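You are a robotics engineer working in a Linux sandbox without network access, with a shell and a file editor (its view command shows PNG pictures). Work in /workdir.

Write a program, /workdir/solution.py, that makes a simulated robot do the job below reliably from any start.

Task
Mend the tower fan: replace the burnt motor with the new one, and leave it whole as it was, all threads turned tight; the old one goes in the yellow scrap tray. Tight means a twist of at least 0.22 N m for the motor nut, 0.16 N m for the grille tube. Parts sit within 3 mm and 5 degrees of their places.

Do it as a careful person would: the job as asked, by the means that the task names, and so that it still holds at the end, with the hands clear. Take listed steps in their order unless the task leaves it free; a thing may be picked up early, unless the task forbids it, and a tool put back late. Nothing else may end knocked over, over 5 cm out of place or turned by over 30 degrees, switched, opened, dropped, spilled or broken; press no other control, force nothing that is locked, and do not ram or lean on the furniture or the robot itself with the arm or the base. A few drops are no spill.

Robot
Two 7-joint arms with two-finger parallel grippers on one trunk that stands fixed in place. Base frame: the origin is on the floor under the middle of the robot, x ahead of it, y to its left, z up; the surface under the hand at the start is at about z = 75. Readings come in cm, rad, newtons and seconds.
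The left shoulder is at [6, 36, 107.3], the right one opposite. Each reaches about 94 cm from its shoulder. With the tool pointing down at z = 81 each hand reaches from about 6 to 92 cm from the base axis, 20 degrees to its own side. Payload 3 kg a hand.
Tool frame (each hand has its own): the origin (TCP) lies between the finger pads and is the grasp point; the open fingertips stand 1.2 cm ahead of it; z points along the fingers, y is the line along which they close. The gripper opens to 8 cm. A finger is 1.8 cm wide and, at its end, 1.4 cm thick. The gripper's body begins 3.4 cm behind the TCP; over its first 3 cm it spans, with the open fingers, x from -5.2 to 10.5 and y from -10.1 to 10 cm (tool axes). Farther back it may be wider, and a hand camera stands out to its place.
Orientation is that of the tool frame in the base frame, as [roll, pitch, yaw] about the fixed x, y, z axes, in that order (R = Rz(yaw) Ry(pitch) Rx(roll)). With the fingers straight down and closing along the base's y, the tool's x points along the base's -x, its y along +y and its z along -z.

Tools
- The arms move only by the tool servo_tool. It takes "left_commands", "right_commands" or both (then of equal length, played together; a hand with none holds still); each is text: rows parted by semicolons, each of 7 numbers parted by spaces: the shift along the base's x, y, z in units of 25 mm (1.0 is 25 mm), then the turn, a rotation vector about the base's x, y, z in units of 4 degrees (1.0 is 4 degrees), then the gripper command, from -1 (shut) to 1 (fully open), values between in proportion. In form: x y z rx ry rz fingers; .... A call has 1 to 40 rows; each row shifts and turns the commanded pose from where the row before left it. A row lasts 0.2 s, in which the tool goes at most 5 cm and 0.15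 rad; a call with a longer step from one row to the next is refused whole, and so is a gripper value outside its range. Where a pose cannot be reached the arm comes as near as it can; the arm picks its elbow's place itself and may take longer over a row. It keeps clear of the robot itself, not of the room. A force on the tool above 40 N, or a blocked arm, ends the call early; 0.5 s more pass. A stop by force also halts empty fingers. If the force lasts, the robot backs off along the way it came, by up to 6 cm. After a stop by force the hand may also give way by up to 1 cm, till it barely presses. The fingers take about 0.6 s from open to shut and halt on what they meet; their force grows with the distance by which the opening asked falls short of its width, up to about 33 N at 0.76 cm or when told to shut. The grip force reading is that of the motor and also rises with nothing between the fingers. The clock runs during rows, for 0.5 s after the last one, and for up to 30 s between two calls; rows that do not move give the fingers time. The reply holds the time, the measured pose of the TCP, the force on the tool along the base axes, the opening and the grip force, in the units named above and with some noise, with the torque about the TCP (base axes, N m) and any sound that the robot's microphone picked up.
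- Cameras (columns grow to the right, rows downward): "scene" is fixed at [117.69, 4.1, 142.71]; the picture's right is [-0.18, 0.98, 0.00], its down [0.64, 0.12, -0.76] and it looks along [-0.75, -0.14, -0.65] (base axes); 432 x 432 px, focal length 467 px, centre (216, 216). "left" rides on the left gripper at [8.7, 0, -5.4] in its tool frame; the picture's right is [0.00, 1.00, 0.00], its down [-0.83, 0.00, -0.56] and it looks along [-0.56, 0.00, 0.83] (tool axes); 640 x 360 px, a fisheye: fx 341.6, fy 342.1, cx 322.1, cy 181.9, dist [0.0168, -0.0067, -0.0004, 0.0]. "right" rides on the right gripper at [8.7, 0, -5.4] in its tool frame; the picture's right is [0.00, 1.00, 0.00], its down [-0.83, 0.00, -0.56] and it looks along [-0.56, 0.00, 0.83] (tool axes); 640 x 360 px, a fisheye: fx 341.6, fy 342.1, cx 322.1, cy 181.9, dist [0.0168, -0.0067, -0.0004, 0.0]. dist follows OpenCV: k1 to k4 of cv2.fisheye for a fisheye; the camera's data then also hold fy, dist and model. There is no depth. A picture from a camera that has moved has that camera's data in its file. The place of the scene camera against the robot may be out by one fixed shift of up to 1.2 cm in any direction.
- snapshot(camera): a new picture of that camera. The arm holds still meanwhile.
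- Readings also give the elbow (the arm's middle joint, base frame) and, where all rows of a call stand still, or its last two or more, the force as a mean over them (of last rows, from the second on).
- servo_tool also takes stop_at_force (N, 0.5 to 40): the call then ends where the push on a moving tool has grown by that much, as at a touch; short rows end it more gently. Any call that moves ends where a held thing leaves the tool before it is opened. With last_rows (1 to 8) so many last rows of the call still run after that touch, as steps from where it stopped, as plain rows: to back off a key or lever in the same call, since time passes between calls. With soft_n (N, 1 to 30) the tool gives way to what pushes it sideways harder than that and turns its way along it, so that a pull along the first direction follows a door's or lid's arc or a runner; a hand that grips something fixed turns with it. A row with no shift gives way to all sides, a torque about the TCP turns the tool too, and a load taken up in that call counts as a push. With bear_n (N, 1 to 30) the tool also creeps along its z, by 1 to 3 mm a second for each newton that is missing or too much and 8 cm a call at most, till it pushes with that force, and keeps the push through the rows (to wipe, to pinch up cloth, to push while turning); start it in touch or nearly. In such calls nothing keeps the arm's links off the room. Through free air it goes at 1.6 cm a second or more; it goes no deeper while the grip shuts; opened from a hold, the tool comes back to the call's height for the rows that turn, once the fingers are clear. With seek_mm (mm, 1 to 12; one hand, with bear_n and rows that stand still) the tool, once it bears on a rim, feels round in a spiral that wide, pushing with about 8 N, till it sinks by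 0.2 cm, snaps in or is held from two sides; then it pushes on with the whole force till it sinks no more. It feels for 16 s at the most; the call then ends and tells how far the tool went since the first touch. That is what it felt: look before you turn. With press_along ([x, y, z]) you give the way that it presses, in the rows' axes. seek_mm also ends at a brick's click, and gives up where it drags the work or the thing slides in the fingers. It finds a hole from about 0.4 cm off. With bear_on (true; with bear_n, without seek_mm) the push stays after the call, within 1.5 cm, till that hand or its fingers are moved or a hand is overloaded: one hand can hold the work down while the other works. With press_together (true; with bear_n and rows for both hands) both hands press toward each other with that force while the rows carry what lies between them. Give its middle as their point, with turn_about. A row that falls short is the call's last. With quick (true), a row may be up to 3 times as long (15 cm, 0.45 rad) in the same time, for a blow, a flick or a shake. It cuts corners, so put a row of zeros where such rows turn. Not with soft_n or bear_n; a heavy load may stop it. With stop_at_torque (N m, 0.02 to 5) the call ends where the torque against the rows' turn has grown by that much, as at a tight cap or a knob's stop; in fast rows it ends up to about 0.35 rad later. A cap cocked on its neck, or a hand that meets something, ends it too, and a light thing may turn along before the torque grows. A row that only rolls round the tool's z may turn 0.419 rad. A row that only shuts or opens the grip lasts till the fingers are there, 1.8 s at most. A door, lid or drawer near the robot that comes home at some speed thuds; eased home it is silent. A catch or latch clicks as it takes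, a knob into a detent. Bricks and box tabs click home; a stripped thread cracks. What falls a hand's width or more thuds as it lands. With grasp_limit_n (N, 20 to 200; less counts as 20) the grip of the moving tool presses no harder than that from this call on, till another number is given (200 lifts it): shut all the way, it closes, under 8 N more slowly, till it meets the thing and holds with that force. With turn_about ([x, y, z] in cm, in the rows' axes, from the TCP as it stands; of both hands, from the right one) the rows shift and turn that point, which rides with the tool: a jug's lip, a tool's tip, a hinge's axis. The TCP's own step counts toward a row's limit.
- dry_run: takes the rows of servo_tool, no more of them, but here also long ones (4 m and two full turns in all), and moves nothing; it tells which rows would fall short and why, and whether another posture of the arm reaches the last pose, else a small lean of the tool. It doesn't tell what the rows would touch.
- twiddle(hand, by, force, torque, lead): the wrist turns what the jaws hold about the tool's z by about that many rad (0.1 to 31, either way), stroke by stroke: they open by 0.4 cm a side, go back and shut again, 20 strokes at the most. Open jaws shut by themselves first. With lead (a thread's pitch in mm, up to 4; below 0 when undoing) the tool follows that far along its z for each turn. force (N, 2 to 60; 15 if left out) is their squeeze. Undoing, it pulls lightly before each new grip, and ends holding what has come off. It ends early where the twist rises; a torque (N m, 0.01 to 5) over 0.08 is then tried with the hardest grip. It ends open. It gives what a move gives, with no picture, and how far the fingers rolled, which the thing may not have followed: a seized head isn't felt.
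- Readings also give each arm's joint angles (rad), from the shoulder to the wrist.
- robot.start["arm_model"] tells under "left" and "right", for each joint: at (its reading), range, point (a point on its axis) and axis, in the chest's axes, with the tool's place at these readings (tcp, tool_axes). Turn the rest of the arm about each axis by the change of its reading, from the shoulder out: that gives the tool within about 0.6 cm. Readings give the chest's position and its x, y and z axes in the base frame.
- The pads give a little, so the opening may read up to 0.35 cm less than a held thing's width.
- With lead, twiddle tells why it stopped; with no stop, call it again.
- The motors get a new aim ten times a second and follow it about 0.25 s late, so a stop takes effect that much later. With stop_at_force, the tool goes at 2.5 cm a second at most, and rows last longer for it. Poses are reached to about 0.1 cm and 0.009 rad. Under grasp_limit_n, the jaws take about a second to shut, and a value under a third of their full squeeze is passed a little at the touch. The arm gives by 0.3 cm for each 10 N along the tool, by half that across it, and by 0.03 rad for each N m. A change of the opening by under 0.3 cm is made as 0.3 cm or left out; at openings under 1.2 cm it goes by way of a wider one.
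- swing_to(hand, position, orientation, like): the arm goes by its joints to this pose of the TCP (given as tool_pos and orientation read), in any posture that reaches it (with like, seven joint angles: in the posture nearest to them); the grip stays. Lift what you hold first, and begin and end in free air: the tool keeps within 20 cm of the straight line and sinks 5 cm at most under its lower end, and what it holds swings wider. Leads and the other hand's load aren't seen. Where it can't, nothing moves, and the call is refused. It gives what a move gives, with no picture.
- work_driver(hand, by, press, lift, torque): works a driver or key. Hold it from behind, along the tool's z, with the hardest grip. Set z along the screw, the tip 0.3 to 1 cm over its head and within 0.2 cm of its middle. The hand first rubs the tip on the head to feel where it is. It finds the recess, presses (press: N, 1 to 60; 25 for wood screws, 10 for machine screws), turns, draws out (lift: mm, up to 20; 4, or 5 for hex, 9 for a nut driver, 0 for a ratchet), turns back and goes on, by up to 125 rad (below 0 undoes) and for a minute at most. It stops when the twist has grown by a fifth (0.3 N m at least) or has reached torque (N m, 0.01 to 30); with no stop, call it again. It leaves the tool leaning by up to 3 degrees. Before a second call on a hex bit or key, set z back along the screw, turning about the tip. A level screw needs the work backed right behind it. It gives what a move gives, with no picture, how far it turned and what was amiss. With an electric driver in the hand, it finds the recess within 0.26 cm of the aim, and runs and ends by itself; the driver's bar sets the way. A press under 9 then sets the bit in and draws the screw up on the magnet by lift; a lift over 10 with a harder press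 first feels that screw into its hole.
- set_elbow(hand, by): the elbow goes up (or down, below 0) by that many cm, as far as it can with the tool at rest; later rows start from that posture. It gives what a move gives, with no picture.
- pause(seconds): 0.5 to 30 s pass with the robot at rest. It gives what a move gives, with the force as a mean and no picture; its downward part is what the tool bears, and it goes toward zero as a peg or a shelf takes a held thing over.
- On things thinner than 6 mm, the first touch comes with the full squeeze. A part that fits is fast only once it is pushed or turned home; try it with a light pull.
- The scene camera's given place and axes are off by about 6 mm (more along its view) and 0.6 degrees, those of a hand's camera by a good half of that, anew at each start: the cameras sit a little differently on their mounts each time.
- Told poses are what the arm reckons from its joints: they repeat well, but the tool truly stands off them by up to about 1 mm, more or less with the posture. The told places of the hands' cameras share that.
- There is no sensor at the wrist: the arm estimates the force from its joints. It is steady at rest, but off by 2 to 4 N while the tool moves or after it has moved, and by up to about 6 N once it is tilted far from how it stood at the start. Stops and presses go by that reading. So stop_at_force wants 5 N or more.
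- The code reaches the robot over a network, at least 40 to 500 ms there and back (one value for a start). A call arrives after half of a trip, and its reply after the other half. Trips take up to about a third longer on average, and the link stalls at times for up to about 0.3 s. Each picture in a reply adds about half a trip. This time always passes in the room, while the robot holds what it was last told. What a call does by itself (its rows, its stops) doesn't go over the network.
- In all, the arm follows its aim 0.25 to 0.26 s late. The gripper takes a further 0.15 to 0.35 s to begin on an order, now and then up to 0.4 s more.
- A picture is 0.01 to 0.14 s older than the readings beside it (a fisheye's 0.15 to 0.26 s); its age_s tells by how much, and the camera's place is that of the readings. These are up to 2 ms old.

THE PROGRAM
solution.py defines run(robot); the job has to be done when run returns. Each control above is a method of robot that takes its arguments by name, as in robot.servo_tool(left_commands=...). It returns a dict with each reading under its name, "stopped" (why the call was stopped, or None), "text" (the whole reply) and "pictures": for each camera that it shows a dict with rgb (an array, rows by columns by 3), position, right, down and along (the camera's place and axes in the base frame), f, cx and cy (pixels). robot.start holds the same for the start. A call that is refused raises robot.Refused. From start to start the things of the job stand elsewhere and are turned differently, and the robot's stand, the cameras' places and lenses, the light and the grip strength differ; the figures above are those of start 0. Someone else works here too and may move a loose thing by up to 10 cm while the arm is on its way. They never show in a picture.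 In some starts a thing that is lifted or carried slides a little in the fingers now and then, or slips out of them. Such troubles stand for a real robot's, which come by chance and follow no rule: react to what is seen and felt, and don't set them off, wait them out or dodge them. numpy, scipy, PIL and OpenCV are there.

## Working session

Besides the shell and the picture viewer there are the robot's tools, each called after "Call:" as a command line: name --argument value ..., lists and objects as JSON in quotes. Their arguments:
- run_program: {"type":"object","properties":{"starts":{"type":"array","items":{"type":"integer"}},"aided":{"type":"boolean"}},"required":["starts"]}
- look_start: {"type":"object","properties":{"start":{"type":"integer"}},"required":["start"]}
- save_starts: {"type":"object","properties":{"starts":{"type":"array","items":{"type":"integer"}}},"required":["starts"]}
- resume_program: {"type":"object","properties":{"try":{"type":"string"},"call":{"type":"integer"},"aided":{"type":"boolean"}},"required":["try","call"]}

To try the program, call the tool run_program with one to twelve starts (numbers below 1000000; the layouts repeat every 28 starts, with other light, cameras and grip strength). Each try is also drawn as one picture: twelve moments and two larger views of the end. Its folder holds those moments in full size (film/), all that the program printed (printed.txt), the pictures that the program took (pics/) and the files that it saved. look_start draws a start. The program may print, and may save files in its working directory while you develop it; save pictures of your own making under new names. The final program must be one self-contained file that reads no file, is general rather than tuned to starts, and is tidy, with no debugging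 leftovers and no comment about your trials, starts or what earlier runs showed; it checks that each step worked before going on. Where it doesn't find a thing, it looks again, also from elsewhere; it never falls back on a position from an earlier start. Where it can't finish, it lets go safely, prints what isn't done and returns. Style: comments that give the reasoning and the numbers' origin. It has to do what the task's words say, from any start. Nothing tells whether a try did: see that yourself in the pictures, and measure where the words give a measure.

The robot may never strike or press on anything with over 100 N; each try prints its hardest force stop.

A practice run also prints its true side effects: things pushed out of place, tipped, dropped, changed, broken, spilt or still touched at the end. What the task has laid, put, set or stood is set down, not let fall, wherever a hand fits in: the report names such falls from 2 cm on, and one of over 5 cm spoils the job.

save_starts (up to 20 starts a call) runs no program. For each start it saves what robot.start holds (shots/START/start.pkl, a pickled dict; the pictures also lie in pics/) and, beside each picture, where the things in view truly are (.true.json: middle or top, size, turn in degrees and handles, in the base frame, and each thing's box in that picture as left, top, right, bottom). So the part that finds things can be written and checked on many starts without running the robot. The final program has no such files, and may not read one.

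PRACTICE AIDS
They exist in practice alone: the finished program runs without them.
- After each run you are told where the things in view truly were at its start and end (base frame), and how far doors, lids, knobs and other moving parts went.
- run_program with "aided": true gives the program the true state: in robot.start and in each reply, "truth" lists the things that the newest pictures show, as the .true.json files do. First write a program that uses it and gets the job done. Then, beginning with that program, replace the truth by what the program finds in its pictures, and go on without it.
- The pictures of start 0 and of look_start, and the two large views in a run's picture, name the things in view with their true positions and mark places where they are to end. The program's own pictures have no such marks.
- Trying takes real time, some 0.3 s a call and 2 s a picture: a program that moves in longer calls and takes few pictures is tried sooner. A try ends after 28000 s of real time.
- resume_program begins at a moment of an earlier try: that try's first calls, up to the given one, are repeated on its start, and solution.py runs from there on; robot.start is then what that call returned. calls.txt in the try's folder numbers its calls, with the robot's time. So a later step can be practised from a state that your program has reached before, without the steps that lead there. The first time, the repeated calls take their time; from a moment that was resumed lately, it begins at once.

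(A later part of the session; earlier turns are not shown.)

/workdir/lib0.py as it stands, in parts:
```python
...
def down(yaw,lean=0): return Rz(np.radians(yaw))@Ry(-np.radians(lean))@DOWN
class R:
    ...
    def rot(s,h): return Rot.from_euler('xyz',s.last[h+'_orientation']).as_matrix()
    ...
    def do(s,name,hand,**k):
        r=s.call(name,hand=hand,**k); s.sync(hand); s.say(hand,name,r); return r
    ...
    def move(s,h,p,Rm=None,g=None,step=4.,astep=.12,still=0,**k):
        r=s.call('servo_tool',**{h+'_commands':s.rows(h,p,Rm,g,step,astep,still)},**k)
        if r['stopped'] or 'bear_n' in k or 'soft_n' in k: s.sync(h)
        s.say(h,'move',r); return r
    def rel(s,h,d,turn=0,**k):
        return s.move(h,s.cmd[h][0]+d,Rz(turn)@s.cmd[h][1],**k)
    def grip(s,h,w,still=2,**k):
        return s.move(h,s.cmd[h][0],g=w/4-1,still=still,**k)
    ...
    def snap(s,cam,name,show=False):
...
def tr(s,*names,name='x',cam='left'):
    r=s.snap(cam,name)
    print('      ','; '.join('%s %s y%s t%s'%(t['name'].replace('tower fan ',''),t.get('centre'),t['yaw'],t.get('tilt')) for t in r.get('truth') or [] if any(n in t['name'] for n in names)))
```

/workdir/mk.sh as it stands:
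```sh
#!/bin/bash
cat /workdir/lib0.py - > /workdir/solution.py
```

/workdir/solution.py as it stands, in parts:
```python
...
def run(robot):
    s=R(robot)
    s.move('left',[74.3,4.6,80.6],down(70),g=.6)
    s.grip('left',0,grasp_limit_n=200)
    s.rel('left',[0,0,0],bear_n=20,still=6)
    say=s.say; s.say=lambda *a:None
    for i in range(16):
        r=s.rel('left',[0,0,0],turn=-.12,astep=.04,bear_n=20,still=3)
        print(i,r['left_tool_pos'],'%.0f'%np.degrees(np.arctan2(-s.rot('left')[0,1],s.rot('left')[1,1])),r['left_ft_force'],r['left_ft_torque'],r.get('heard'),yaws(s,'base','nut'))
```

Call:
resume_program --try "015_start1" --call 153 --aided true

```text
start 1: the program ran to its end; ended at 496 s after 35 calls; force stops 0; side effects: tf nut is still touched; picture: runs/016_start1/film.png
truly, at the start (base frame, cm): tower fan base middle [74.3, 4.8, 77.0], turned -137.0 degrees; new motor middle [68.3, 20.1, 77.4], turned -168.0 degrees; blower drum middle [74.3, 4.8, 86.5], turned -137.0 degrees; grille tube middle [74.3, 4.8, 84.2], turned -137.0 degrees; top cap middle [74.3, 4.8, 91.5], turned -137.0 degrees; yellow scrap tray top [54.6, 0.3, 75.4], turned -122.0 degrees; yellow scrap tray middle [54.6, 0.3, 76.7], turned -122.0 degrees
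truly, at the end (base frame, cm): tower fan base middle [74.3, 4.3, 77.0], turned -149.0 degrees; new motor middle [74.3, 4.3, 80.0], turned 131.0 degrees; blower drum middle [66.1, -7.9, 80.1], turned -126.0 degrees; motor nut middle [74.3, 4.3, 79.6], turned -98.0 degrees; grille tube middle [83.0, 20.5, 81.6], turned 58.0 degrees; top cap middle [83.0, 20.5, 88.9], turned 75.0 degrees; burnt motor middle [54.5, 0.3, 77.8], turned -107.0 degrees; yellow scrap tray top [54.6, 0.3, 75.4], turned -122.0 degrees; yellow scrap tray middle [54.6, 0.3, 76.7], turned -122.0 degrees; tower fan leaflet middle [98.9, -9.5, 88.3], turned -128.0 degrees
78.5 move l [74.29, 4.5, 80.67] yaw 100 F [-2.4, -1.3, -0.3] T [-0.28, 0.12, 0.01] w 4.45 32.8 
480.5 move l [74.3, 4.5, 80.66] yaw 100 F [-6.9, 2.1, 19.8] T [-0.31, 0.27, -0.01] w 4.45 32.8 
0 [74.3, 4.5, 80.66] 100 [-6.9, 2.1, 19.7] [-0.34, 0.3, -0.03] None {'base': (-149.0, [74.3, 4.3, 77.0]), ' nut': (-98.0, [74.3, 4.3, 79.6])}
1 [74.3, 4.49, 80.66] 100 [-2.3, -0.1, 18.4] [-0.32, 0.37, 0.01] None {'base': (-149.0, [74.3, 4.3, 77.0]), ' nut': (-98.0, [74.3, 4.3, 79.6])}
2 [74.3, 4.49, 80.65] 100 [-2.5, -0.2, 18.5] [-0.33, 0.36, 0.0] None {'base': (-149.0, [74.3, 4.3, 77.0]), ' nut': (-98.0, [74.3, 4.3, 79.6])}
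3 [74.31, 4.49, 80.65] 100 [-2.7, 0.3, 18.3] [-0.35, 0.37, 0.01] None {'base': (-149.0, [74.3, 4.3, 77.0]), ' nut': (-98.0, [74.3, 4.3, 79.6])}
4 [74.31, 4.49, 80.65] 100 [-2.9, 0.7, 19.0] [-0.36, 0.33, -0.01] None {'base': (-149.0, [74.3, 4.3, 77.0]), ' nut': (-98.0, [74.3, 4.3, 79.6])}
5 [74.31, 4.49, 80.64] 100 [-2.4, 0.7, 18.4] [-0.4, 0.42, 0.02] None {'base': (-149.0, [74.3, 4.3, 77.0]), ' nut': (-98.0, [74.3, 4.3, 79.6])}
6 [74.31, 4.49, 80.64] 100 [-2.6, 0.9, 18.9] [-0.38, 0.36, 0.03] None {'base': (-149.0, [74.3, 4.3, 77.0]), ' nut': (-98.0, [74.3, 4.3, 79.6])}
7 [74.31, 4.49, 80.64] 100 [-1.9, -0.2, 18.3] [-0.33, 0.36, 0.03] None {'base': (-149.0, [74.3, 4.3, 77.0]), ' nut': (-98.0, [74.3, 4.3, 79.6])}
8 [74.31, 4.49, 80.63] 100 [-2.5, 0.6, 18.7] [-0.39, 0.36, 0.02] None {'base': (-149.0, [74.3, 4.3, 77.0]), ' nut': (-98.0, [74.3, 4.3, 79.6])}
9 [74.32, 4.49, 80.63] 100 [-2.3, 0.1, 18.5] [-0.33, 0.38, 0.02] None {'base': (-149.0, [74.3, 4.3, 77.0]), ' nut': (-98.0, [74.3, 4.3, 79.6])}
10 [74.32, 4.49, 80.63] 100 [-2.3, 0.4, 18.9] [-0.36, 0.32, -0.01] None {'base': (-149.0, [74.3, 4.3, 77.0]), ' nut': (-98.0, [74.3, 4.3, 79.6])}
11 [74.32, 4.49, 80.63] 100 [-2.0, 0.0, 18.2] [-0.38, 0.35, 0.0] None {'base': (-149.0, [74.3, 4.3, 77.0]), ' nut': (-98.0, [74.3, 4.3, 79.6])}
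12 [74.32, 4.49, 80.62] 100 [-2.4, 0.6, 18.8] [-0.39, 0.39, 0.02] None {'base': (-149.0, [74.3, 4.3, 77.0]), ' nut': (-98.0, [74.3, 4.3, 79.6])}
13 [74.32, 4.49, 80.62] 100 [-2.4, 0.5, 18.5] [-0.38, 0.36, 0.02] None {'base': (-149.0, [74.3, 4.3, 77.0]), ' nut': (-98.0, [74.3, 4.3, 79.6])}
14 [74.32, 4.49, 80.62] 100 [-2.1, 0.3, 18.3] [-0.35, 0.4, 0.03] None {'base': (-149.0, [74.3, 4.3, 77.0]), ' nut': (-98.0, [74.3, 4.3, 79.6])}
15 [74.33, 4.49, 80.59] 100 [-1.8, -0.3, 17.8] [-0.36, 0.34, 0.02] None {'base': (-149.0, [74.3, 4.3, 77.0]), ' nut': (-98.0, [74.3, 4.3, 79.6])}
```

```bash
cd /workdir; d=$(ls -d runs/* | tail -1); echo $d; cat $d/printed.txt | cut -c1-170 | head -5; tail -4 $d/calls.txt | tr '\n' ';'
```

```text
runs/016_start1
476.9 move l [74.36, 4.58, 80.65] yaw 100 F [0.0, 0.4, -1.5] T [-0.1, 0.06, 0.01] w 6.32 0.0 left hand out of reach, approached as far as the arm can: row 23 (row 23: joi
478.5 move l [74.29, 4.5, 80.67] yaw 100 F [-2.4, -1.3, -0.3] T [-0.28, 0.12, 0.01] w 4.45 32.8 
480.5 move l [74.3, 4.5, 80.66] yaw 100 F [-6.9, 2.1, 19.8] T [-0.31, 0.27, -0.01] w 4.45 32.8 
0 [74.3, 4.5, 80.66] 100 [-6.9, 2.1, 19.7] [-0.34, 0.3, -0.03] None {'base': (-149.0, [74.3, 4.3, 77.0]), ' nut': (-98.0, [74.3, 4.3, 79.6])}
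1 [74.3, 4.49, 80.66] 100 [-2.3, -0.1, 18.4] [-0.32, 0.37, 0.01] None {'base': (-149.0, [74.3, 4.3, 77.0]), ' nut': (-98.0, [74.3, 4.3, 79.6])}
185 495.1 s servo_tool;186 495.2 s snapshot;187 496.1 s servo_tool;188 496.2 s snapshot;
```

```bash
cd /workdir; sed -i "s/    s.move('left',\[74.3,4.6,80.6\],down(70),g=.6)/    s.move('left',[74.3,4.6,80.6],down(30),g=.6)/" solution.py; sed -i "s/range(16)/range(14)/" solution.py; tail -12 solution.py | head -3
```

```text
def yaws(s,*names):
    r=s.r.snapshot(camera='left')
    return {t['name'][-4:]:(t['yaw'],t['centre']) for t in r['truth'] if any(n in t['name'] for n in names)}
```

Call:
resume_program --try "015_start1" --call 153 --aided true

```text
start 1: the program ran to its end; ended at 508 s after 31 calls; force stops 0; side effects: tf base is still touched; tf nut is still touched; picture: runs/017_start1/film.png
truly, at the start (base frame, cm): tower fan base middle [74.3, 4.8, 77.0], turned -137.0 degrees; new motor middle [68.3, 20.1, 77.4], turned -168.0 degrees; blower drum middle [74.3, 4.8, 86.5], turned -137.0 degrees; grille tube middle [74.3, 4.8, 84.2], turned -137.0 degrees; top cap middle [74.3, 4.8, 91.5], turned -137.0 degrees; yellow scrap tray top [54.6, 0.3, 75.4], turned -122.0 degrees; yellow scrap tray middle [54.6, 0.3, 76.7], turned -122.0 degrees
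truly, at the end (base frame, cm): tower fan base middle [74.5, 4.5, 77.0], turned -171.0 degrees; new motor middle [74.5, 4.5, 80.0], turned 108.0 degrees; blower drum middle [66.1, -7.9, 80.1], turned -126.0 degrees; motor nut middle [74.5, 4.5, 79.6], turned -140.0 degrees; grille tube middle [83.0, 20.5, 81.6], turned 58.0 degrees; top cap middle [83.0, 20.5, 88.9], turned 75.0 degrees; burnt motor middle [54.5, 0.3, 77.8], turned -107.0 degrees; yellow scrap tray top [54.6, 0.3, 75.4], turned -122.0 degrees; yellow scrap tray middle [54.6, 0.3, 76.7], turned -122.0 degrees; tower fan leaflet middle [98.9, -9.5, 88.3], turned -128.0 degrees
475.6 move l [74.36, 4.58, 80.64] yaw 30 F [0.2, 1.3, -2.1] T [-0.3, -0.05, 0.01] w 6.59 0.1 
477.4 move l [74.35, 4.6, 80.64] yaw 30 F [1.4, 0.4, -2.5] T [-0.11, 0.08, -0.02] w 4.45 32.8 
479.4 move l [74.37, 4.59, 80.63] yaw 30 F [-10.1, 5.7, 18.6] T [0.01, 0.21, 0.0] w 4.45 33.3 
0 [74.41, 4.59, 80.62] 23 [-12.6, 7.4, 20.9] [-0.45, -0.19, 0.01] None {'base': (-147.0, [74.4, 4.5, 77.0]), ' nut': (-103.0, [74.4, 4.5, 79.6])}
1 [74.5, 4.57, 80.61] 17 [-6.3, 4.5, 19.7] [-0.05, 0.07, -0.02] None {'base': (-148.0, [74.5, 4.5, 77.0]), ' nut': (-109.0, [74.5, 4.5, 79.6])}
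2 [74.57, 4.57, 80.54] 10 [-5.8, 5.9, 21.1] [-0.24, 0.1, 0.44] None {'base': (-149.0, [74.5, 4.5, 77.0]), ' nut': (-113.0, [74.5, 4.5, 79.6])}
3 [74.63, 4.57, 80.36] 3 [-3.6, 3.7, 20.1] [-0.11, -0.25, 0.29] None {'base': (-149.0, [74.5, 4.5, 77.0]), ' nut': (-114.0, [74.5, 4.5, 79.6])}
4 [74.83, 4.52, 80.33] -4 [2.2, 2.8, 19.0] [-0.41, 0.09, 0.66] None {'base': (-151.0, [74.6, 4.4, 77.0]), ' nut': (-117.0, [74.6, 4.4, 79.6])}
5 [74.89, 4.44, 80.33] -11 [4.7, 1.8, 20.2] [0.11, -0.11, 0.32] None {'base': (-151.0, [74.6, 4.4, 77.0]), ' nut': (-117.0, [74.6, 4.4, 79.6])}
6 [74.76, 4.44, 80.25] -17 [1.6, 0.1, 19.9] [-0.18, -0.02, 0.71] None {'base': (-153.0, [74.5, 4.4, 77.0]), ' nut': (-121.0, [74.5, 4.4, 79.6])}
7 [74.72, 4.43, 80.12] -24 [-0.2, 0.3, 21.1] [-0.31, 0.21, 0.71] None {'base': (-155.0, [74.5, 4.4, 77.0]), ' nut': (-124.0, [74.5, 4.4, 79.6])}
8 [74.66, 4.44, 79.95] -31 [-1.1, 2.2, 19.1] [-0.41, 0.14, 0.62] None {'base': (-156.0, [74.5, 4.4, 77.0]), ' nut': (-124.0, [74.5, 4.4, 79.6])}
9 [74.66, 4.42, 79.8] -38 [-2.1, 1.1, 20.0] [0.02, 0.15, 0.7] None {'base': (-156.0, [74.5, 4.4, 77.0]), ' nut': (-125.0, [74.5, 4.4, 79.6])}
10 [74.68, 4.35, 79.64] -45 [-1.0, -0.4, 20.0] [-0.41, -0.13, 0.33] None {'base': (-156.0, [74.5, 4.4, 77.0]), ' nut': (-125.0, [74.5, 4.4, 79.6])}
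11 [74.65, 4.29, 79.61] -52 [-2.8, -0.3, 21.1] [-0.1, -0.08, 0.57] None {'base': (-160.0, [74.4, 4.4, 77.0]), ' nut': (-129.0, [74.4, 4.4, 79.6])}
12 [74.63, 4.27, 79.61] -58 [-3.2, 0.0, 21.3] [-0.25, 0.17, 0.46] None {'base': (-165.0, [74.5, 4.4, 77.0]), ' nut': (-134.0, [74.5, 4.4, 79.6])}
13 [74.66, 4.29, 79.61] -65 [1.7, -1.7, 19.3] [-0.38, 0.2, 0.79] None {'base': (-171.0, [74.5, 4.5, 77.0]), ' nut': (-140.0, [74.5, 4.5, 79.6])}
```

```bash
cd /workdir
./mk.sh <<'E'
def run(robot):
    s=R(robot)
    tr(s,'base','nut','drum')
    f=np.array(s.truth['tower fan base']['centre']); f[2]=0
    s.grip('left',6.4)
    s.rel('left',[0,0,12])
    s.move('left',[66.1,-7.9,92],down(0))
    s.move('left',[66.1,-7.9,82.6],step=2)
    s.grip('left',0,grasp_limit_n=20)
    s.rel('left',[0,0,11])
    s.move('left',f+[0,0,92],down(-20))
    tr(s,'drum','base',name='k0')
    s.move('left',f+[0,0,88.5],step=.2,stop_at_force=5)
    tr(s,'drum','base',name='k1')
    s.grip('left',6)
    s.rel('left',[0,0,8],g=1)
    tr(s,'drum','base',name='k2')
    s.move('left',[83,20.5,97],down(40))
    s.move('left',[83,20.5,87.3],step=2)
    s.grip('left',0,grasp_limit_n=200)
    s.move('left',[80,18,106.5])
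    s.move('left',f+[0,0,106.5],down(60))
    tr(s,'drum','base','tube','cap',name='k3')
    s.move('left',f+[0,0,93],step=1)
    tr(s,'drum','base','tube','cap',name='k4')
    s.move('left',f+[0,0,89],step=.2,stop_at_force=5)
    tr(s,'drum','base','tube','cap',name='k5')
    s.rel('left',[0,0,0],bear_n=6,still=6)
    tr(s,'drum','base','tube','cap',name='k6')
E
```

```text
(no output)
```

Call:
resume_program --try "017_start1" --call 166 --aided true

```text
start 1: the program ran to its end; ended at 525 s after 26 calls; force stops 0; side effects: tf wheel is still touched; picture: runs/018_start1/film.png
truly, at the start (base frame, cm): tower fan base middle [74.3, 4.8, 77.0], turned -137.0 degrees; new motor middle [68.3, 20.1, 77.4], turned -168.0 degrees; blower drum middle [74.3, 4.8, 86.5], turned -137.0 degrees; grille tube middle [74.3, 4.8, 84.2], turned -137.0 degrees; top cap middle [74.3, 4.8, 91.5], turned -137.0 degrees; yellow scrap tray top [54.6, 0.3, 75.4], turned -122.0 degrees; yellow scrap tray middle [54.6, 0.3, 76.7], turned -122.0 degrees
truly, at the end (base frame, cm): tower fan base middle [74.6, 4.4, 77.0], turned -151.0 degrees; blower drum middle [74.6, 4.4, 86.5], turned -145.0 degrees; motor nut middle [74.6, 4.4, 79.6], turned -117.0 degrees; grille tube middle [82.4, 19.5, 81.6], turned 56.0 degrees; top cap middle [82.4, 19.5, 88.9], turned 74.0 degrees; burnt motor middle [54.5, 0.3, 77.8], turned -107.0 degrees; yellow scrap tray top [54.6, 0.3, 75.4], turned -122.0 degrees; yellow scrap tray middle [54.6, 0.3, 76.7], turned -122.0 degrees; tower fan leaflet middle [98.9, -9.5, 88.3], turned -128.0 degrees
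-1.4] T [0.09, 0.01, -0.01] w 4.0 19.8 
501.3 move l [74.12, 4.47, 90.48] yaw -20 F [0.5, -0.4, -0.8] T [0.03, 0.06, 0.12] w 4.0 19.1 
       base [74.6, 4.4, 77.0] y-151.0 t0; blower drum [74.5, 4.3, 88.8] y-144.0 t0
504.1 move l [74.15, 4.57, 89.02] yaw -21 F [-0.1, 1.2, -0.8] T [-0.06, -0.08, 0.09] w 4.0 19.6 stopped in row 10 (left hand): the force on the tool changed by as much as was asked; the commanded pose now lies on the row's line, as far along as the tool got
       base [74.6, 4.4, 77.0] y-151.0 t0; blower drum [74.6, 4.3, 87.3] y-145.0 t0
505.9 move l [74.09, 4.46, 89.0] yaw -21 F [0.1, 0.5, -1.2] T [-0.23, 0.04, 0.08] w 5.99 0.1 
507.5 move l [74.05, 4.48, 97.02] yaw -21 F [0.8, -0.3, -0.9] T [-0.15, 0.12, 0.12] w 7.99 0.1 
       base [74.6, 4.4, 77.0] y-151.0 t0; blower drum [74.6, 4.4, 86.5] y-145.0 t0
510.1 move l [82.93, 20.4, 96.98] yaw 40 F [-0.3, 0.5, -1.1] T [-0.11, -0.02, -0.12] w 7.99 0.2 
511.7 move l [82.88, 20.37, 87.26] yaw 40 F [1.2, 1.5, -0.3] T [-0.3, 0.24, 0.08] w 7.99 0.0 
513.8 move l [82.87, 20.37, 87.26] yaw 40 F [1.4, 1.4, -0.3] T [-0.28, 0.18, 0.01] w 5.63 33.0 
515.4 move l [80.72, 18.59, 101.17] yaw 40 F [0.7, 0.8, -0.5] T [-0.22, 0.14, 0.36] w 0.29 0.0 stopped in row 4 (left hand): the held thing left the tool; the commanded pose is now the measured one
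517.0 move l [74.65, 4.45, 106.49] yaw 60 F [0.1, 0.3, -1.3] T [-0.09, 0.09, 0.06] w 0.0 26.1 
       base [74.6, 4.4, 77.0] y-151.0 t0; blower drum [74.6, 4.4, 86.5] y-145.0 t0; grille tube [82.4, 19.5, 81.6] y56.0 t0; top cap [82.4, 19.5, 88.9] y74.0 t0
520.6 move l [74.64, 4.32, 93.08] yaw 60 F [-0.8, 0.4, -1.4] T [-0.13, -0.18, 0.09] w 0.0 26.1 
       base [74.6, 4.4, 77.0] y-151.0 t0; blower drum [74.6, 4.4, 86.5] y-145.0 t0; grille tube [82.4, 19.5, 81.6] y56.0 t0; top cap [82.4, 19.5, 88.9] y74.0 t0
522.2 move l [74.65, 4.31, 92.92] yaw 60 F [-0.2, 0.8, 0.3] T [-0.32, -0.04, 0.15] w 0.0 25.7 stopped in row 4 (left hand): the force on the tool changed by as much as was asked; the commanded pose now lies on the row's line, as far along as the tool got
       base [74.6, 4.4, 77.0] y-151.0 t0; blower drum [74.6, 4.4, 86.5] y-145.0 t1; grille tube [82.4, 19.5, 81.6] y56.0 t0; top cap [82.4, 19.5, 88.9] y74.0 t0
524.4 move l [74.7, 4.33, 92.91] yaw 60 F [-0.3, 0.6, 7.2] T [-0.2, -0.14, -0.1] w 0.0 26.0 
       base [74.6, 4.4, 77.0] y-151.0 t0; blower drum [74.6, 4.4, 86.5] y-145.0 t0; grille tube [82.4, 19.5, 81.6] y56.0 t0; top cap [82.4, 19.5, 88.9] y74.0 t0
```

```bash
cd /workdir; d=$(ls -d runs/* | tail -1); echo $d; cat $d/printed.txt | cut -c1-170 | head -14; tail -4 $d/calls.txt | tr '\n' ';'
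```

```text
runs/018_start1
       base [74.6, 4.4, 77.0] y-151.0 t0; blower drum [66.1, -7.9, 80.1] y-126.0 t0; motor nut [74.6, 4.4, 79.6] y-117.0 t0
492.0 move l [74.84, 4.52, 80.35] yaw -4 F [-0.7, 1.2, -1.8] T [-0.16, -0.04, 0.06] w 6.41 0.0 
493.2 move l [74.32, 4.55, 90.78] yaw -5 F [0.2, 0.0, -2.5] T [-0.12, -0.12, 0.01] w 6.41 0.0 
494.6 move l [65.66, -7.83, 90.52] yaw -1 F [1.0, -0.2, -0.7] T [-0.1, 0.09, 0.05] w 6.41 0.0 
496.2 move l [65.79, -7.99, 81.85] yaw -1 F [-1.7, 1.7, 13.6] T [-0.24, -0.02, 0.17] w 6.41 0.0 
498.5 move l [65.79, -8.01, 81.85] yaw -1 F [-0.8, 2.5, 11.5] T [-0.41, -0.01, -0.02] w 4.0 19.6 
499.7 move l [65.61, -7.82, 92.06] yaw -1 F [0.1, -0.2, -1.4] T [0.09, 0.01, -0.01] w 4.0 19.8 
501.3 move l [74.12, 4.47, 90.48] yaw -20 F [0.5, -0.4, -0.8] T [0.03, 0.06, 0.12] w 4.0 19.1 
       base [74.6, 4.4, 77.0] y-151.0 t0; blower drum [74.5, 4.3, 88.8] y-144.0 t0
504.1 move l [74.15, 4.57, 89.02] yaw -21 F [-0.1, 1.2, -0.8] T [-0.06, -0.08, 0.09] w 4.0 19.6 stopped in row 10 (left hand): the force on the tool changed by as much as
       base [74.6, 4.4, 77.0] y-151.0 t0; blower drum [74.6, 4.3, 87.3] y-145.0 t0
505.9 move l [74.09, 4.46, 89.0] yaw -21 F [0.1, 0.5, -1.2] T [-0.23, 0.04, 0.08] w 5.99 0.1 
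507.5 move l [74.05, 4.48, 97.02] yaw -21 F [0.8, -0.3, -0.9] T [-0.15, 0.12, 0.12] w 7.99 0.1 
       base [74.6, 4.4, 77.0] y-151.0 t0; blower drum [74.6, 4.4, 86.5] y-145.0 t0
189 522.2 s servo_tool;190 522.3 s snapshot;191 524.4 s servo_tool;192 524.5 s snapshot;
```

```bash
cd /workdir
./mk.sh <<'E'
def run(robot):
    s=R(robot)
    tr(s,'base','nut','drum','tube')
    f=np.array(s.truth['tower fan base']['centre']); f[2]=0
    s.move('left',[74,4,98],g=1)
    s.move('left',[83,20.5,97],down(40))
    for k in range(3):
        tr(s,'tube')
        t=np.array(s.truth['grille tube']['centre']); t[2]=0
        s.move('left',t+[0,0,87.3],step=2,g=1)
        s.grip('left',0,grasp_limit_n=200)
        r=s.rel('left',[0,0,8],step=1)
        if not r['stopped']: break
    s.move('left',[80,18,106.5])
    s.move('left',f+[0,0,106.5],down(60))
    tr(s,'drum','base','tube','cap',name='k3')
    s.move('left',f+[0,0,93],step=1)
    tr(s,'drum','base','tube','cap',name='k4')
    s.move('left',f+[0,0,89],step=.2,stop_at_force=5)
    tr(s,'drum','base','tube','cap',name='k5')
    s.rel('left',[0,0,0],bear_n=6,still=6)
    tr(s,'drum','base','tube','cap',name='k6')
    for i in range(3):
        s.rel('left',[0,0,0],turn=-.8,astep=.1,bear_n=6)
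        tr(s,'base','tube','cap','drum')
E
```

```text
(no output)
```

Call:
resume_program --try "018_start1" --call 180 --aided true

```text
start 1: the program ran to its end; ended at 537 s after 22 calls; force stops 0; side effects: tf shell is still touched; tf cap is still touched; picture: runs/019_start1/film.png
truly, at the start (base frame, cm): tower fan base middle [74.3, 4.8, 77.0], turned -137.0 degrees; new motor middle [68.3, 20.1, 77.4], turned -168.0 degrees; blower drum middle [74.3, 4.8, 86.5], turned -137.0 degrees; grille tube middle [74.3, 4.8, 84.2], turned -137.0 degrees; top cap middle [74.3, 4.8, 91.5], turned -137.0 degrees; yellow scrap tray top [54.6, 0.3, 75.4], turned -122.0 degrees; yellow scrap tray middle [54.6, 0.3, 76.7], turned -122.0 degrees
truly, at the end (base frame, cm): tower fan base middle [74.8, 4.3, 77.0], turned -154.0 degrees; blower drum middle [74.7, 4.2, 86.6], turned -148.0 degrees; grille tube middle [74.7, 4.3, 84.7], turned -60.0 degrees; top cap middle [74.7, 4.2, 92.0], turned -42.0 degrees; burnt motor middle [54.5, 0.3, 77.8], turned -107.0 degrees; yellow scrap tray top [54.6, 0.3, 75.4], turned -122.0 degrees; yellow scrap tray middle [54.6, 0.3, 76.7], turned -122.0 degrees; tower fan leaflet middle [98.9, -9.5, 88.3], turned -128.0 degrees
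06, 0.08, 0.08] w 7.99 0.0 
511.1 move l [82.97, 20.41, 96.98] yaw 40 F [0.3, 0.1, -1.7] T [-0.05, -0.03, -0.05] w 7.99 0.0 
       grille tube [83.0, 20.5, 81.6] y58.0 t0
512.9 move l [83.05, 20.5, 87.36] yaw 40 F [-0.3, 0.8, -0.5] T [-0.33, -0.03, 0.05] w 7.99 0.1 
515.0 move l [83.09, 20.48, 87.27] yaw 40 F [-0.2, 0.9, 0.1] T [-0.3, -0.1, -0.02] w 5.63 33.6 
517.2 move l [83.07, 20.47, 95.3] yaw 40 F [-0.3, 0.0, -2.6] T [0.04, 0.04, -0.19] w 5.63 33.1 
518.6 move l [80.01, 17.96, 106.52] yaw 40 F [0.4, 0.3, -1.5] T [-0.04, -0.01, 0.07] w 5.63 32.3 
520.0 move l [74.67, 4.46, 106.44] yaw 60 F [0.2, 0.6, -2.3] T [-0.07, -0.12, 0.05] w 5.63 32.8 
       base [74.6, 4.4, 77.0] y-151.0 t0; blower drum [74.6, 4.4, 86.5] y-145.0 t0; grille tube [74.6, 4.3, 100.8] y78.0 t0; top cap [74.6, 4.3, 108.1] y96.0 t0
523.6 move l [74.61, 4.4, 93.05] yaw 60 F [-0.1, -0.5, -0.6] T [0.07, -0.04, -0.11] w 5.63 33.0 
       base [74.6, 4.4, 77.0] y-151.0 t0; blower drum [74.6, 4.4, 86.5] y-145.0 t0; grille tube [74.6, 4.3, 87.4] y78.0 t0; top cap [74.6, 4.3, 94.7] y95.0 t0
527.2 move l [74.63, 4.46, 90.5] yaw 60 F [-0.2, 2.4, -0.9] T [-0.14, 0.02, 0.0] w 5.63 33.1 stopped in row 14 (left hand): the force on the tool changed by as much as was asked; the commanded pose now lies on the row's line, as far along as the tool got
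       base [74.6, 4.4, 77.0] y-151.0 t0; blower drum [74.6, 4.4, 86.6] y-145.0 t0; grille tube [74.6, 4.4, 84.8] y78.0 t0; top cap [74.6, 4.4, 92.1] y95.0 t0
529.4 move l [74.65, 4.46, 90.5] yaw 60 F [-1.9, 4.5, 5.8] T [-0.1, 0.13, -0.03] w 5.63 32.7 
       base [74.6, 4.4, 77.0] y-151.0 t0; blower drum [74.6, 4.4, 86.6] y-145.0 t0; grille tube [74.6, 4.4, 84.8] y78.0 t0; top cap [74.6, 4.4, 92.1] y95.0 t0
531.8 move l [74.77, 4.39, 90.46] yaw 14 F [2.6, 1.0, 4.3] T [-0.04, 0.09, -0.03] w 5.63 33.2 
       base [74.8, 4.3, 77.0] y-153.0 t0; blower drum [74.7, 4.3, 86.5] y-147.0 t0; grille tube [74.7, 4.3, 84.8] y32.0 t0; top cap [74.7, 4.3, 92.1] y49.0 t0
534.4 move l [74.79, 4.36, 90.42] yaw -31 F [1.9, 0.9, 4.4] T [0.03, 0.15, 0.14] w 5.63 33.0 
       base [74.8, 4.3, 77.0] y-153.0 t0; blower drum [74.7, 4.3, 86.5] y-148.0 t0; grille tube [74.8, 4.3, 84.7] y-14.0 t0; top cap [74.8, 4.3, 92.0] y4.0 t0
536.8 move l [74.74, 4.33, 90.4] yaw -77 F [2.1, 0.6, 2.4] T [-0.5, 0.06, 0.15] w 5.63 33.4 
       base [74.8, 4.3, 77.0] y-154.0 t0; blower drum [74.7, 4.2, 86.6] y-148.0 t0; grille tube [74.7, 4.3, 84.7] y-60.0 t0; top cap [74.7, 4.2, 92.0] y-42.0 t0
```

```bash
cd /workdir; d=$(ls -d runs/* | tail -1); echo $d; cat $d/printed.txt | cut -c1-190 | head -12; tail -4 $d/calls.txt | tr '\n' ';'
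```

```text
runs/019_start1
       base [74.6, 4.4, 77.0] y-151.0 t0; blower drum [74.6, 4.4, 86.5] y-145.0 t0; motor nut [74.6, 4.4, 79.6] y-117.0 t0; grille tube [83.0, 20.5, 81.6] y58.0 t0
508.7 move l [74.01, 4.0, 97.9] yaw -21 F [1.3, 0.3, -1.0] T [0.06, 0.08, 0.08] w 7.99 0.0 
511.1 move l [82.97, 20.41, 96.98] yaw 40 F [0.3, 0.1, -1.7] T [-0.05, -0.03, -0.05] w 7.99 0.0 
       grille tube [83.0, 20.5, 81.6] y58.0 t0
512.9 move l [83.05, 20.5, 87.36] yaw 40 F [-0.3, 0.8, -0.5] T [-0.33, -0.03, 0.05] w 7.99 0.1 
515.0 move l [83.09, 20.48, 87.27] yaw 40 F [-0.2, 0.9, 0.1] T [-0.3, -0.1, -0.02] w 5.63 33.6 
517.2 move l [83.07, 20.47, 95.3] yaw 40 F [-0.3, 0.0, -2.6] T [0.04, 0.04, -0.19] w 5.63 33.1 
518.6 move l [80.01, 17.96, 106.52] yaw 40 F [0.4, 0.3, -1.5] T [-0.04, -0.01, 0.07] w 5.63 32.3 
520.0 move l [74.67, 4.46, 106.44] yaw 60 F [0.2, 0.6, -2.3] T [-0.07, -0.12, 0.05] w 5.63 32.8 
       base [74.6, 4.4, 77.0] y-151.0 t0; blower drum [74.6, 4.4, 86.5] y-145.0 t0; grille tube [74.6, 4.3, 100.8] y78.0 t0; top cap [74.6, 4.3, 108.1] y96.0 t0
523.6 move l [74.61, 4.4, 93.05] yaw 60 F [-0.1, -0.5, -0.6] T [0.07, -0.04, -0.11] w 5.63 33.0 
       base [74.6, 4.4, 77.0] y-151.0 t0; blower drum [74.6, 4.4, 86.5] y-145.0 t0; grille tube [74.6, 4.3, 87.4] y78.0 t0; top cap [74.6, 4.3, 94.7] y95.0 t0
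199 534.4 s servo_tool;200 534.5 s snapshot;201 536.8 s servo_tool;202 536.9 s snapshot;
```

```bash
cd /workdir; cat >> lib0.py <<'E'
def yaws(s,*names):
    r=s.r.snapshot(camera='left')
    return {t['name'][-4:]:(t['yaw'],t['centre'][2]) for t in r['truth'] if any(n in t['name'] for n in names)}
def curve(s,n,bear,da,*names):
    say=s.say; s.say=lambda *a:None
    for i in range(n):
        r=s.rel('left',[0,0,0],turn=da,astep=.04,bear_n=bear,still=3)
        print(i,r['left_tool_pos'],'%.0f'%np.degrees(np.arctan2(-s.rot('left')[0,1],s.rot('left')[1,1])),r['left_ft_force'],r['left_ft_torque'][2],r['left_grip_width'],r.get('heard',''),yaws(s,*names))
    s.say=say
E
./mk.sh <<'E'
def run(robot):
    s=R(robot)
    for i in range(3):
        r=s.do('twiddle','left',by=6.28,force=40,lead=3,torque=.06)
        tr(s,'base','tube','cap')
        if 'stopped' in r['text']: break
    f=np.array(s.truth['tower fan base']['centre']); f[2]=0
    s.grip('left',8)
    s.move('left',f+[0,0,90],down(-20))
    s.move('left',f+[0,0,89.65],down(40))
    s.grip('left',0)
    s.rel('left',[0,0,0],bear_n=15,still=6)
    curve(s,12,15,-.12,'base','tube','cap')
E
```

```text
(no output)
```

Call:
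resume_program --try "019_start1" --call 202 --aided true

```text
start 1: the program ran to its end; ended at 690 s after 33 calls; force stops 0; side effects: tf shell is still touched; tf cap is still touched; picture: runs/020_start1/film.png
truly, at the start (base frame, cm): tower fan base middle [74.3, 4.8, 77.0], turned -137.0 degrees; new motor middle [68.3, 20.1, 77.4], turned -168.0 degrees; blower drum middle [74.3, 4.8, 86.5], turned -137.0 degrees; grille tube middle [74.3, 4.8, 84.2], turned -137.0 degrees; top cap middle [74.3, 4.8, 91.5], turned -137.0 degrees; yellow scrap tray top [54.6, 0.3, 75.4], turned -122.0 degrees; yellow scrap tray middle [54.6, 0.3, 76.7], turned -122.0 degrees
truly, at the end (base frame, cm): tower fan base middle [74.9, 3.7, 77.0], turned 172.0 degrees; blower drum middle [74.9, 3.6, 86.5], turned 177.0 degrees; grille tube middle [74.9, 3.7, 84.2], turned 38.0 degrees; top cap middle [74.9, 3.7, 91.5], turned 29.0 degrees; burnt motor middle [54.5, 0.3, 77.8], turned -107.0 degrees; yellow scrap tray top [54.6, 0.3, 75.4], turned -122.0 degrees; yellow scrap tray middle [54.6, 0.3, 76.7], turned -122.0 degrees; tower fan leaflet middle [98.9, -9.5, 88.3], turned -128.0 degrees
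73, 4.25, 90.31] yaw -165 F [-0.7, 1.3, 0.4] T [-0.21, -0.11, 0.14] w 7.13 0.0 fingers rolled: 4.73|strokes: 9
       base [74.8, 4.2, 77.0] y-155.0 t0; grille tube [74.8, 4.2, 84.5] y30.0 t0; top cap [74.8, 4.2, 91.8] y48.0 t0
653.9 twiddle l [74.74, 4.19, 90.14] yaw -104 F [0.6, 0.4, -0.7] T [-0.31, 0.02, -0.04] w 7.13 0.0 fingers rolled: 4.73|strokes: 7|stopped: the twist at the wrist rose to the torque asked for
       base [74.7, 4.1, 77.0] y-156.0 t0; grille tube [74.7, 4.1, 84.2] y91.0 t0; top cap [74.7, 4.1, 91.5] y109.0 t0
655.5 move l [74.74, 4.19, 90.14] yaw -104 F [0.6, 0.4, -0.7] T [-0.31, 0.03, -0.05] w 7.99 0.1 
658.7 move l [74.81, 4.01, 90.07] yaw -20 F [-0.2, 0.8, -1.1] T [-0.27, -0.1, 0.03] w 7.99 0.0 
661.2 move l [74.76, 4.06, 89.61] yaw 40 F [0.5, 0.7, -0.8] T [-0.07, 0.08, 0.12] w 7.99 0.0 
662.8 move l [74.72, 4.06, 89.63] yaw 40 F [0.4, 3.1, -0.6] T [-0.07, 0.13, 0.1] w 5.69 33.6 
665.0 move l [74.75, 4.08, 89.61] yaw 40 F [-5.4, 5.0, 14.5] T [0.01, 0.36, 0.07] w 5.69 32.9 
0 [74.78, 4.09, 89.61] 33 [-7.3, 7.1, 15.5] 0.1 5.69  {'base': (-157.0, 77.0), 'tube': (87.0, 84.2), ' cap': (103.0, 91.5)}
1 [74.88, 4.14, 89.6] 26 [-5.9, 5.9, 14.8] 0.0 5.69  {'base': (-158.0, 77.0), 'tube': (82.0, 84.2), ' cap': (96.0, 91.5)}
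2 [74.92, 4.17, 89.59] 20 [-3.2, 5.1, 13.6] 0.31 5.69  {'base': (-159.0, 77.0), 'tube': (79.0, 84.2), ' cap': (89.0, 91.5)}
3 [74.92, 4.17, 89.58] 13 [-1.4, 5.3, 16.1] 0.22 5.69  {'base': (-159.0, 77.0), 'tube': (76.0, 84.2), ' cap': (82.0, 91.5)}
4 [74.97, 4.15, 89.58] 6 [-0.7, 5.3, 13.7] 0.25 5.69  {'base': (-159.0, 77.0), 'tube': (72.0, 84.2), ' cap': (76.0, 91.5)}
5 [75.02, 4.11, 89.57] -1 [0.9, 4.2, 15.7] 0.01 5.69  {'base': (-160.0, 77.0), 'tube': (68.0, 84.2), ' cap': (69.0, 91.5)}
6 [75.05, 3.95, 89.54] -8 [2.9, 1.9, 14.9] 0.32 5.69  {'base': (-163.0, 77.0), 'tube': (64.0, 84.2), ' cap': (62.0, 91.5)}
7 [74.98, 3.89, 89.55] -14 [2.0, 0.3, 14.1] 0.34 5.63  {'base': (-164.0, 77.0), 'tube': (63.0, 84.2), ' cap': (56.0, 91.5)}
8 [74.97, 3.82, 89.48] -21 [1.4, -0.7, 14.4] 0.37 5.58  {'base': (-168.0, 77.0), 'tube': (59.0, 84.2), ' cap': (49.0, 91.5)}
9 [74.92, 3.77, 89.48] -27 [0.7, -2.0, 14.3] 0.42 5.56  {'base': (-175.0, 77.0), 'tube': (52.0, 84.2), ' cap': (43.0, 91.5)}
10 [74.9, 3.85, 89.48] -34 [-0.5, -1.5, 14.8] 0.61 5.56  {'base': (179.0, 77.0), 'tube': (46.0, 84.2), ' cap': (36.0, 91.5)}
11 [74.91, 3.8, 89.48] -41 [0.6, -2.9, 14.9] 0.52 5.56  {'base': (172.0, 77.0), 'tube': (39.0, 84.2), ' cap': (29.0, 91.5)}
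```

```bash
cd /workdir; d=$(ls -d runs/* | tail -1); echo $d; cat $d/printed.txt | cut -c1-190 | head -8; grep twiddle $d/calls.txt | tail -3; tail -26 $d/calls.txt | head -3
```

```text
runs/020_start1
596.0 twiddle l [74.73, 4.25, 90.31] yaw -165 F [-0.7, 1.3, 0.4] T [-0.21, -0.11, 0.14] w 7.13 0.0 fingers rolled: 4.73|strokes: 9
       base [74.8, 4.2, 77.0] y-155.0 t0; grille tube [74.8, 4.2, 84.5] y30.0 t0; top cap [74.8, 4.2, 91.8] y48.0 t0
653.9 twiddle l [74.74, 4.19, 90.14] yaw -104 F [0.6, 0.4, -0.7] T [-0.31, 0.02, -0.04] w 7.13 0.0 fingers rolled: 4.73|strokes: 7|stopped: the twist at the wrist rose to the torque asked fo
       base [74.7, 4.1, 77.0] y-156.0 t0; grille tube [74.7, 4.1, 84.2] y91.0 t0; top cap [74.7, 4.1, 91.5] y109.0 t0
655.5 move l [74.74, 4.19, 90.14] yaw -104 F [0.6, 0.4, -0.7] T [-0.31, 0.03, -0.05] w 7.99 0.1 
658.7 move l [74.81, 4.01, 90.07] yaw -20 F [-0.2, 0.8, -1.1] T [-0.27, -0.1, 0.03] w 7.99 0.0 
661.2 move l [74.76, 4.06, 89.61] yaw 40 F [0.5, 0.7, -0.8] T [-0.07, 0.08, 0.12] w 7.99 0.0 
662.8 move l [74.72, 4.06, 89.63] yaw 40 F [0.4, 3.1, -0.6] T [-0.07, 0.13, 0.1] w 5.69 33.6 
152 470.6 s twiddle
203 596.0 s twiddle
205 653.9 s twiddle
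210 662.8 s servo_tool
211 665.0 s servo_tool
212 667.0 s servo_tool
```

```bash
cd /workdir
python3 - <<'E'
import pickle,cv2,numpy as np
a=[];b=[]
for s in range(40):
    st=pickle.load(open(f'shots/{s}/start.pkl','rb'))
    for h in ['left','right']:
        p=st['pictures'][h]
        if s<6: a.append(cv2.resize(np.hstack([p['rgb'][255:360,110:230],p['rgb'][255:360,420:540]]),None,fx=2.2,fy=2.2,interpolation=cv2.INTER_CUBIC))
    if s<12:
        from scipy.spatial.transform import Rotation as Rot
        R=Rot.from_euler('xyz',st['right_orientation']).as_matrix()
        print(s,p['rgb'].shape,p['f'],p['fy'],p['cx'],p['cy'],p['dist'],np.round(R.T@(p['position']-st['right_tool_pos']),2),np.round(R.T@p['along'],3),st['right_grip_width'])
cv2.imwrite('v/a.png',np.vstack([np.hstack(a[i:i+3]) for i in range(0,12,3)])[:,:,::-1])
E
```

```text
0 (360, 640, 3) 341.6 342.1 322.1 181.9 [ 0.0168 -0.0067 -0.0004  0.    ] [ 8.68  0.02 -5.43] [-0.563  0.001  0.827] 8.01
1 (360, 640, 3) 341.6 342.1 322.1 181.9 [ 0.0168 -0.0067 -0.0004  0.    ] [ 8.68  0.   -5.4 ] [-0.562  0.001  0.827] 7.99
2 (360, 640, 3) 341.6 342.1 322.1 181.9 [ 0.0168 -0.0067 -0.0004  0.    ] [ 8.62 -0.06 -5.39] [-0.562  0.001  0.827] 8.01
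3 (360, 640, 3) 341.6 342.1 322.1 181.9 [ 0.0168 -0.0067 -0.0004  0.    ] [ 8.67 -0.02 -5.42] [-0.562  0.001  0.827] 8.0
4 (360, 640, 3) 341.6 342.1 322.1 181.9 [ 0.0168 -0.0067 -0.0004  0.    ] [ 8.68  0.03 -5.39] [-0.564 -0.001  0.826] 7.99
5 (360, 640, 3) 341.6 342.1 322.1 181.9 [ 0.0168 -0.0067 -0.0004  0.    ] [ 8.64  0.05 -5.39] [-0.563 -0.001  0.827] 7.99
6 (360, 640, 3) 341.6 342.1 322.1 181.9 [ 0.0168 -0.0067 -0.0004  0.    ] [ 8.65 -0.04 -5.44] [-0.561 -0.002  0.828] 7.99
7 (360, 640, 3) 341.6 342.1 322.1 181.9 [ 0.0168 -0.0067 -0.0004  0.    ] [ 8.63  0.01 -5.41] [-0.562  0.001  0.828] 8.0
8 (360, 640, 3) 341.6 342.1 322.1 181.9 [ 0.0168 -0.0067 -0.0004  0.    ] [ 8.63 -0.01 -5.42] [-0.564  0.001  0.825] 8.0
9 (360, 640, 3) 341.6 342.1 322.1 181.9 [ 0.0168 -0.0067 -0.0004  0.    ] [ 8.66  0.   -5.41] [-0.562  0.002  0.827] 7.99
10 (360, 640, 3) 341.6 342.1 322.1 181.9 [ 0.0168 -0.0067 -0.0004  0.    ] [ 8.65  0.04 -5.42] [-0.561  0.     0.828] 7.99
11 (360, 640, 3) 341.6 342.1 322.1 181.9 [ 0.0168 -0.0067 -0.0004  0.    ] [ 8.65 -0.03 -5.41] [-0.563 -0.     0.826] 8.0
```

View /workdir/v/a.png

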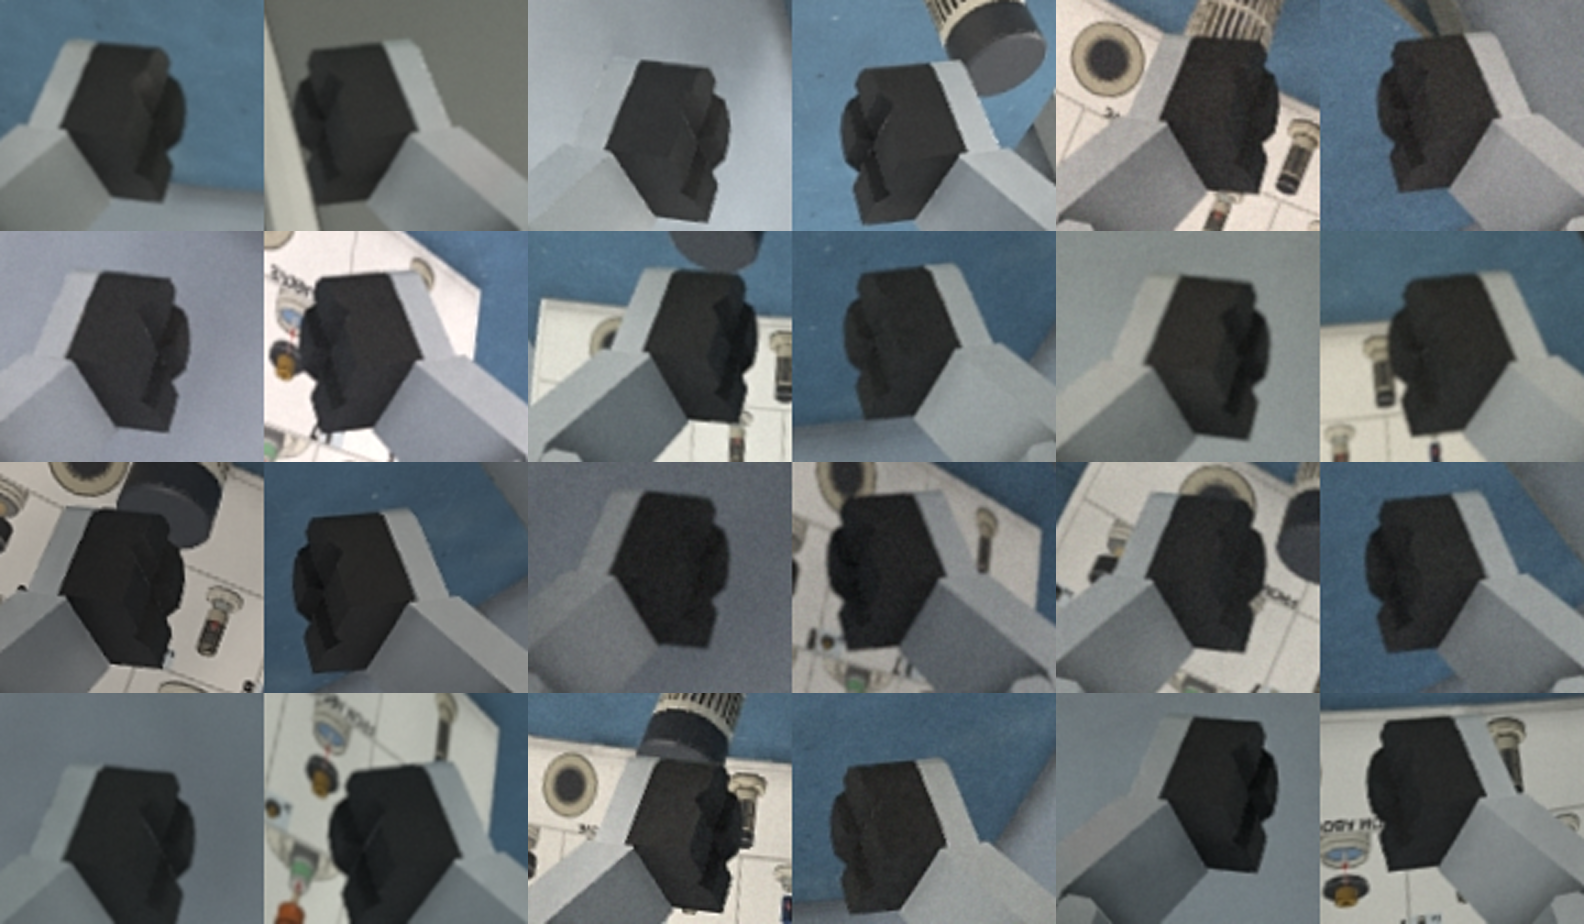

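```bash
cd /workdir; sed -n 104,113p runs/014_start1/calls.txt | tr '\n' ';'; ./mk.sh <<'E'
def run(robot):
    s=R(robot)
    s.say=lambda *a:None
    s.rel('left',[0,0,14],g=1)
    f=np.array([74.1,4.6,0])
    i=0
    for yaw,d,z,w in [(0,3,95,8),(40,0,95,6),(80,4,96,4),(20,8,102,2),(-30,-4,94,8),(-70,3,95,1),(-110,0,95,8),(-150,5,97,5),(-190,0,95,8),(-215,6,100,3),(-130,10,105,8),(-60,12,108,8)]:
        Rm=down(yaw)
        s.move('left',f+Rm[:,0]*d+[0,0,z],Rm,g=w/4-1,still=4)
        s.snap('left','m%02d'%i); i+=1
    for p,yaw in [([83,20.5,95],-10),([66.1,-7.9,90],-30),([76,13.9,85],-50),([64,10,82],-60),([68.3,20.1,84],-100),([54.6,.3,88],-30),([74.1,4.6,85],-20),([74.1,4.6,83],40)]:
        s.move('left',[*s.cmd['left'][0][:2],96],g=1)
        s.move('left',[*p[:2],96],down(yaw))
        s.move('left',p,still=2)
        s.snap('left','m%02d'%i); i+=1
    print(s.truth)
E
```

```text
104 308.0 s servo_tool;105 309.4 s servo_tool;106 312.1 s servo_tool;107 313.7 s servo_tool;108 315.0 s servo_tool;109 317.0 s servo_tool;110 318.0 s servo_tool;111 318.1 s snapshot;112 320.0 s servo_tool;113 322.0 s servo_tool;
```

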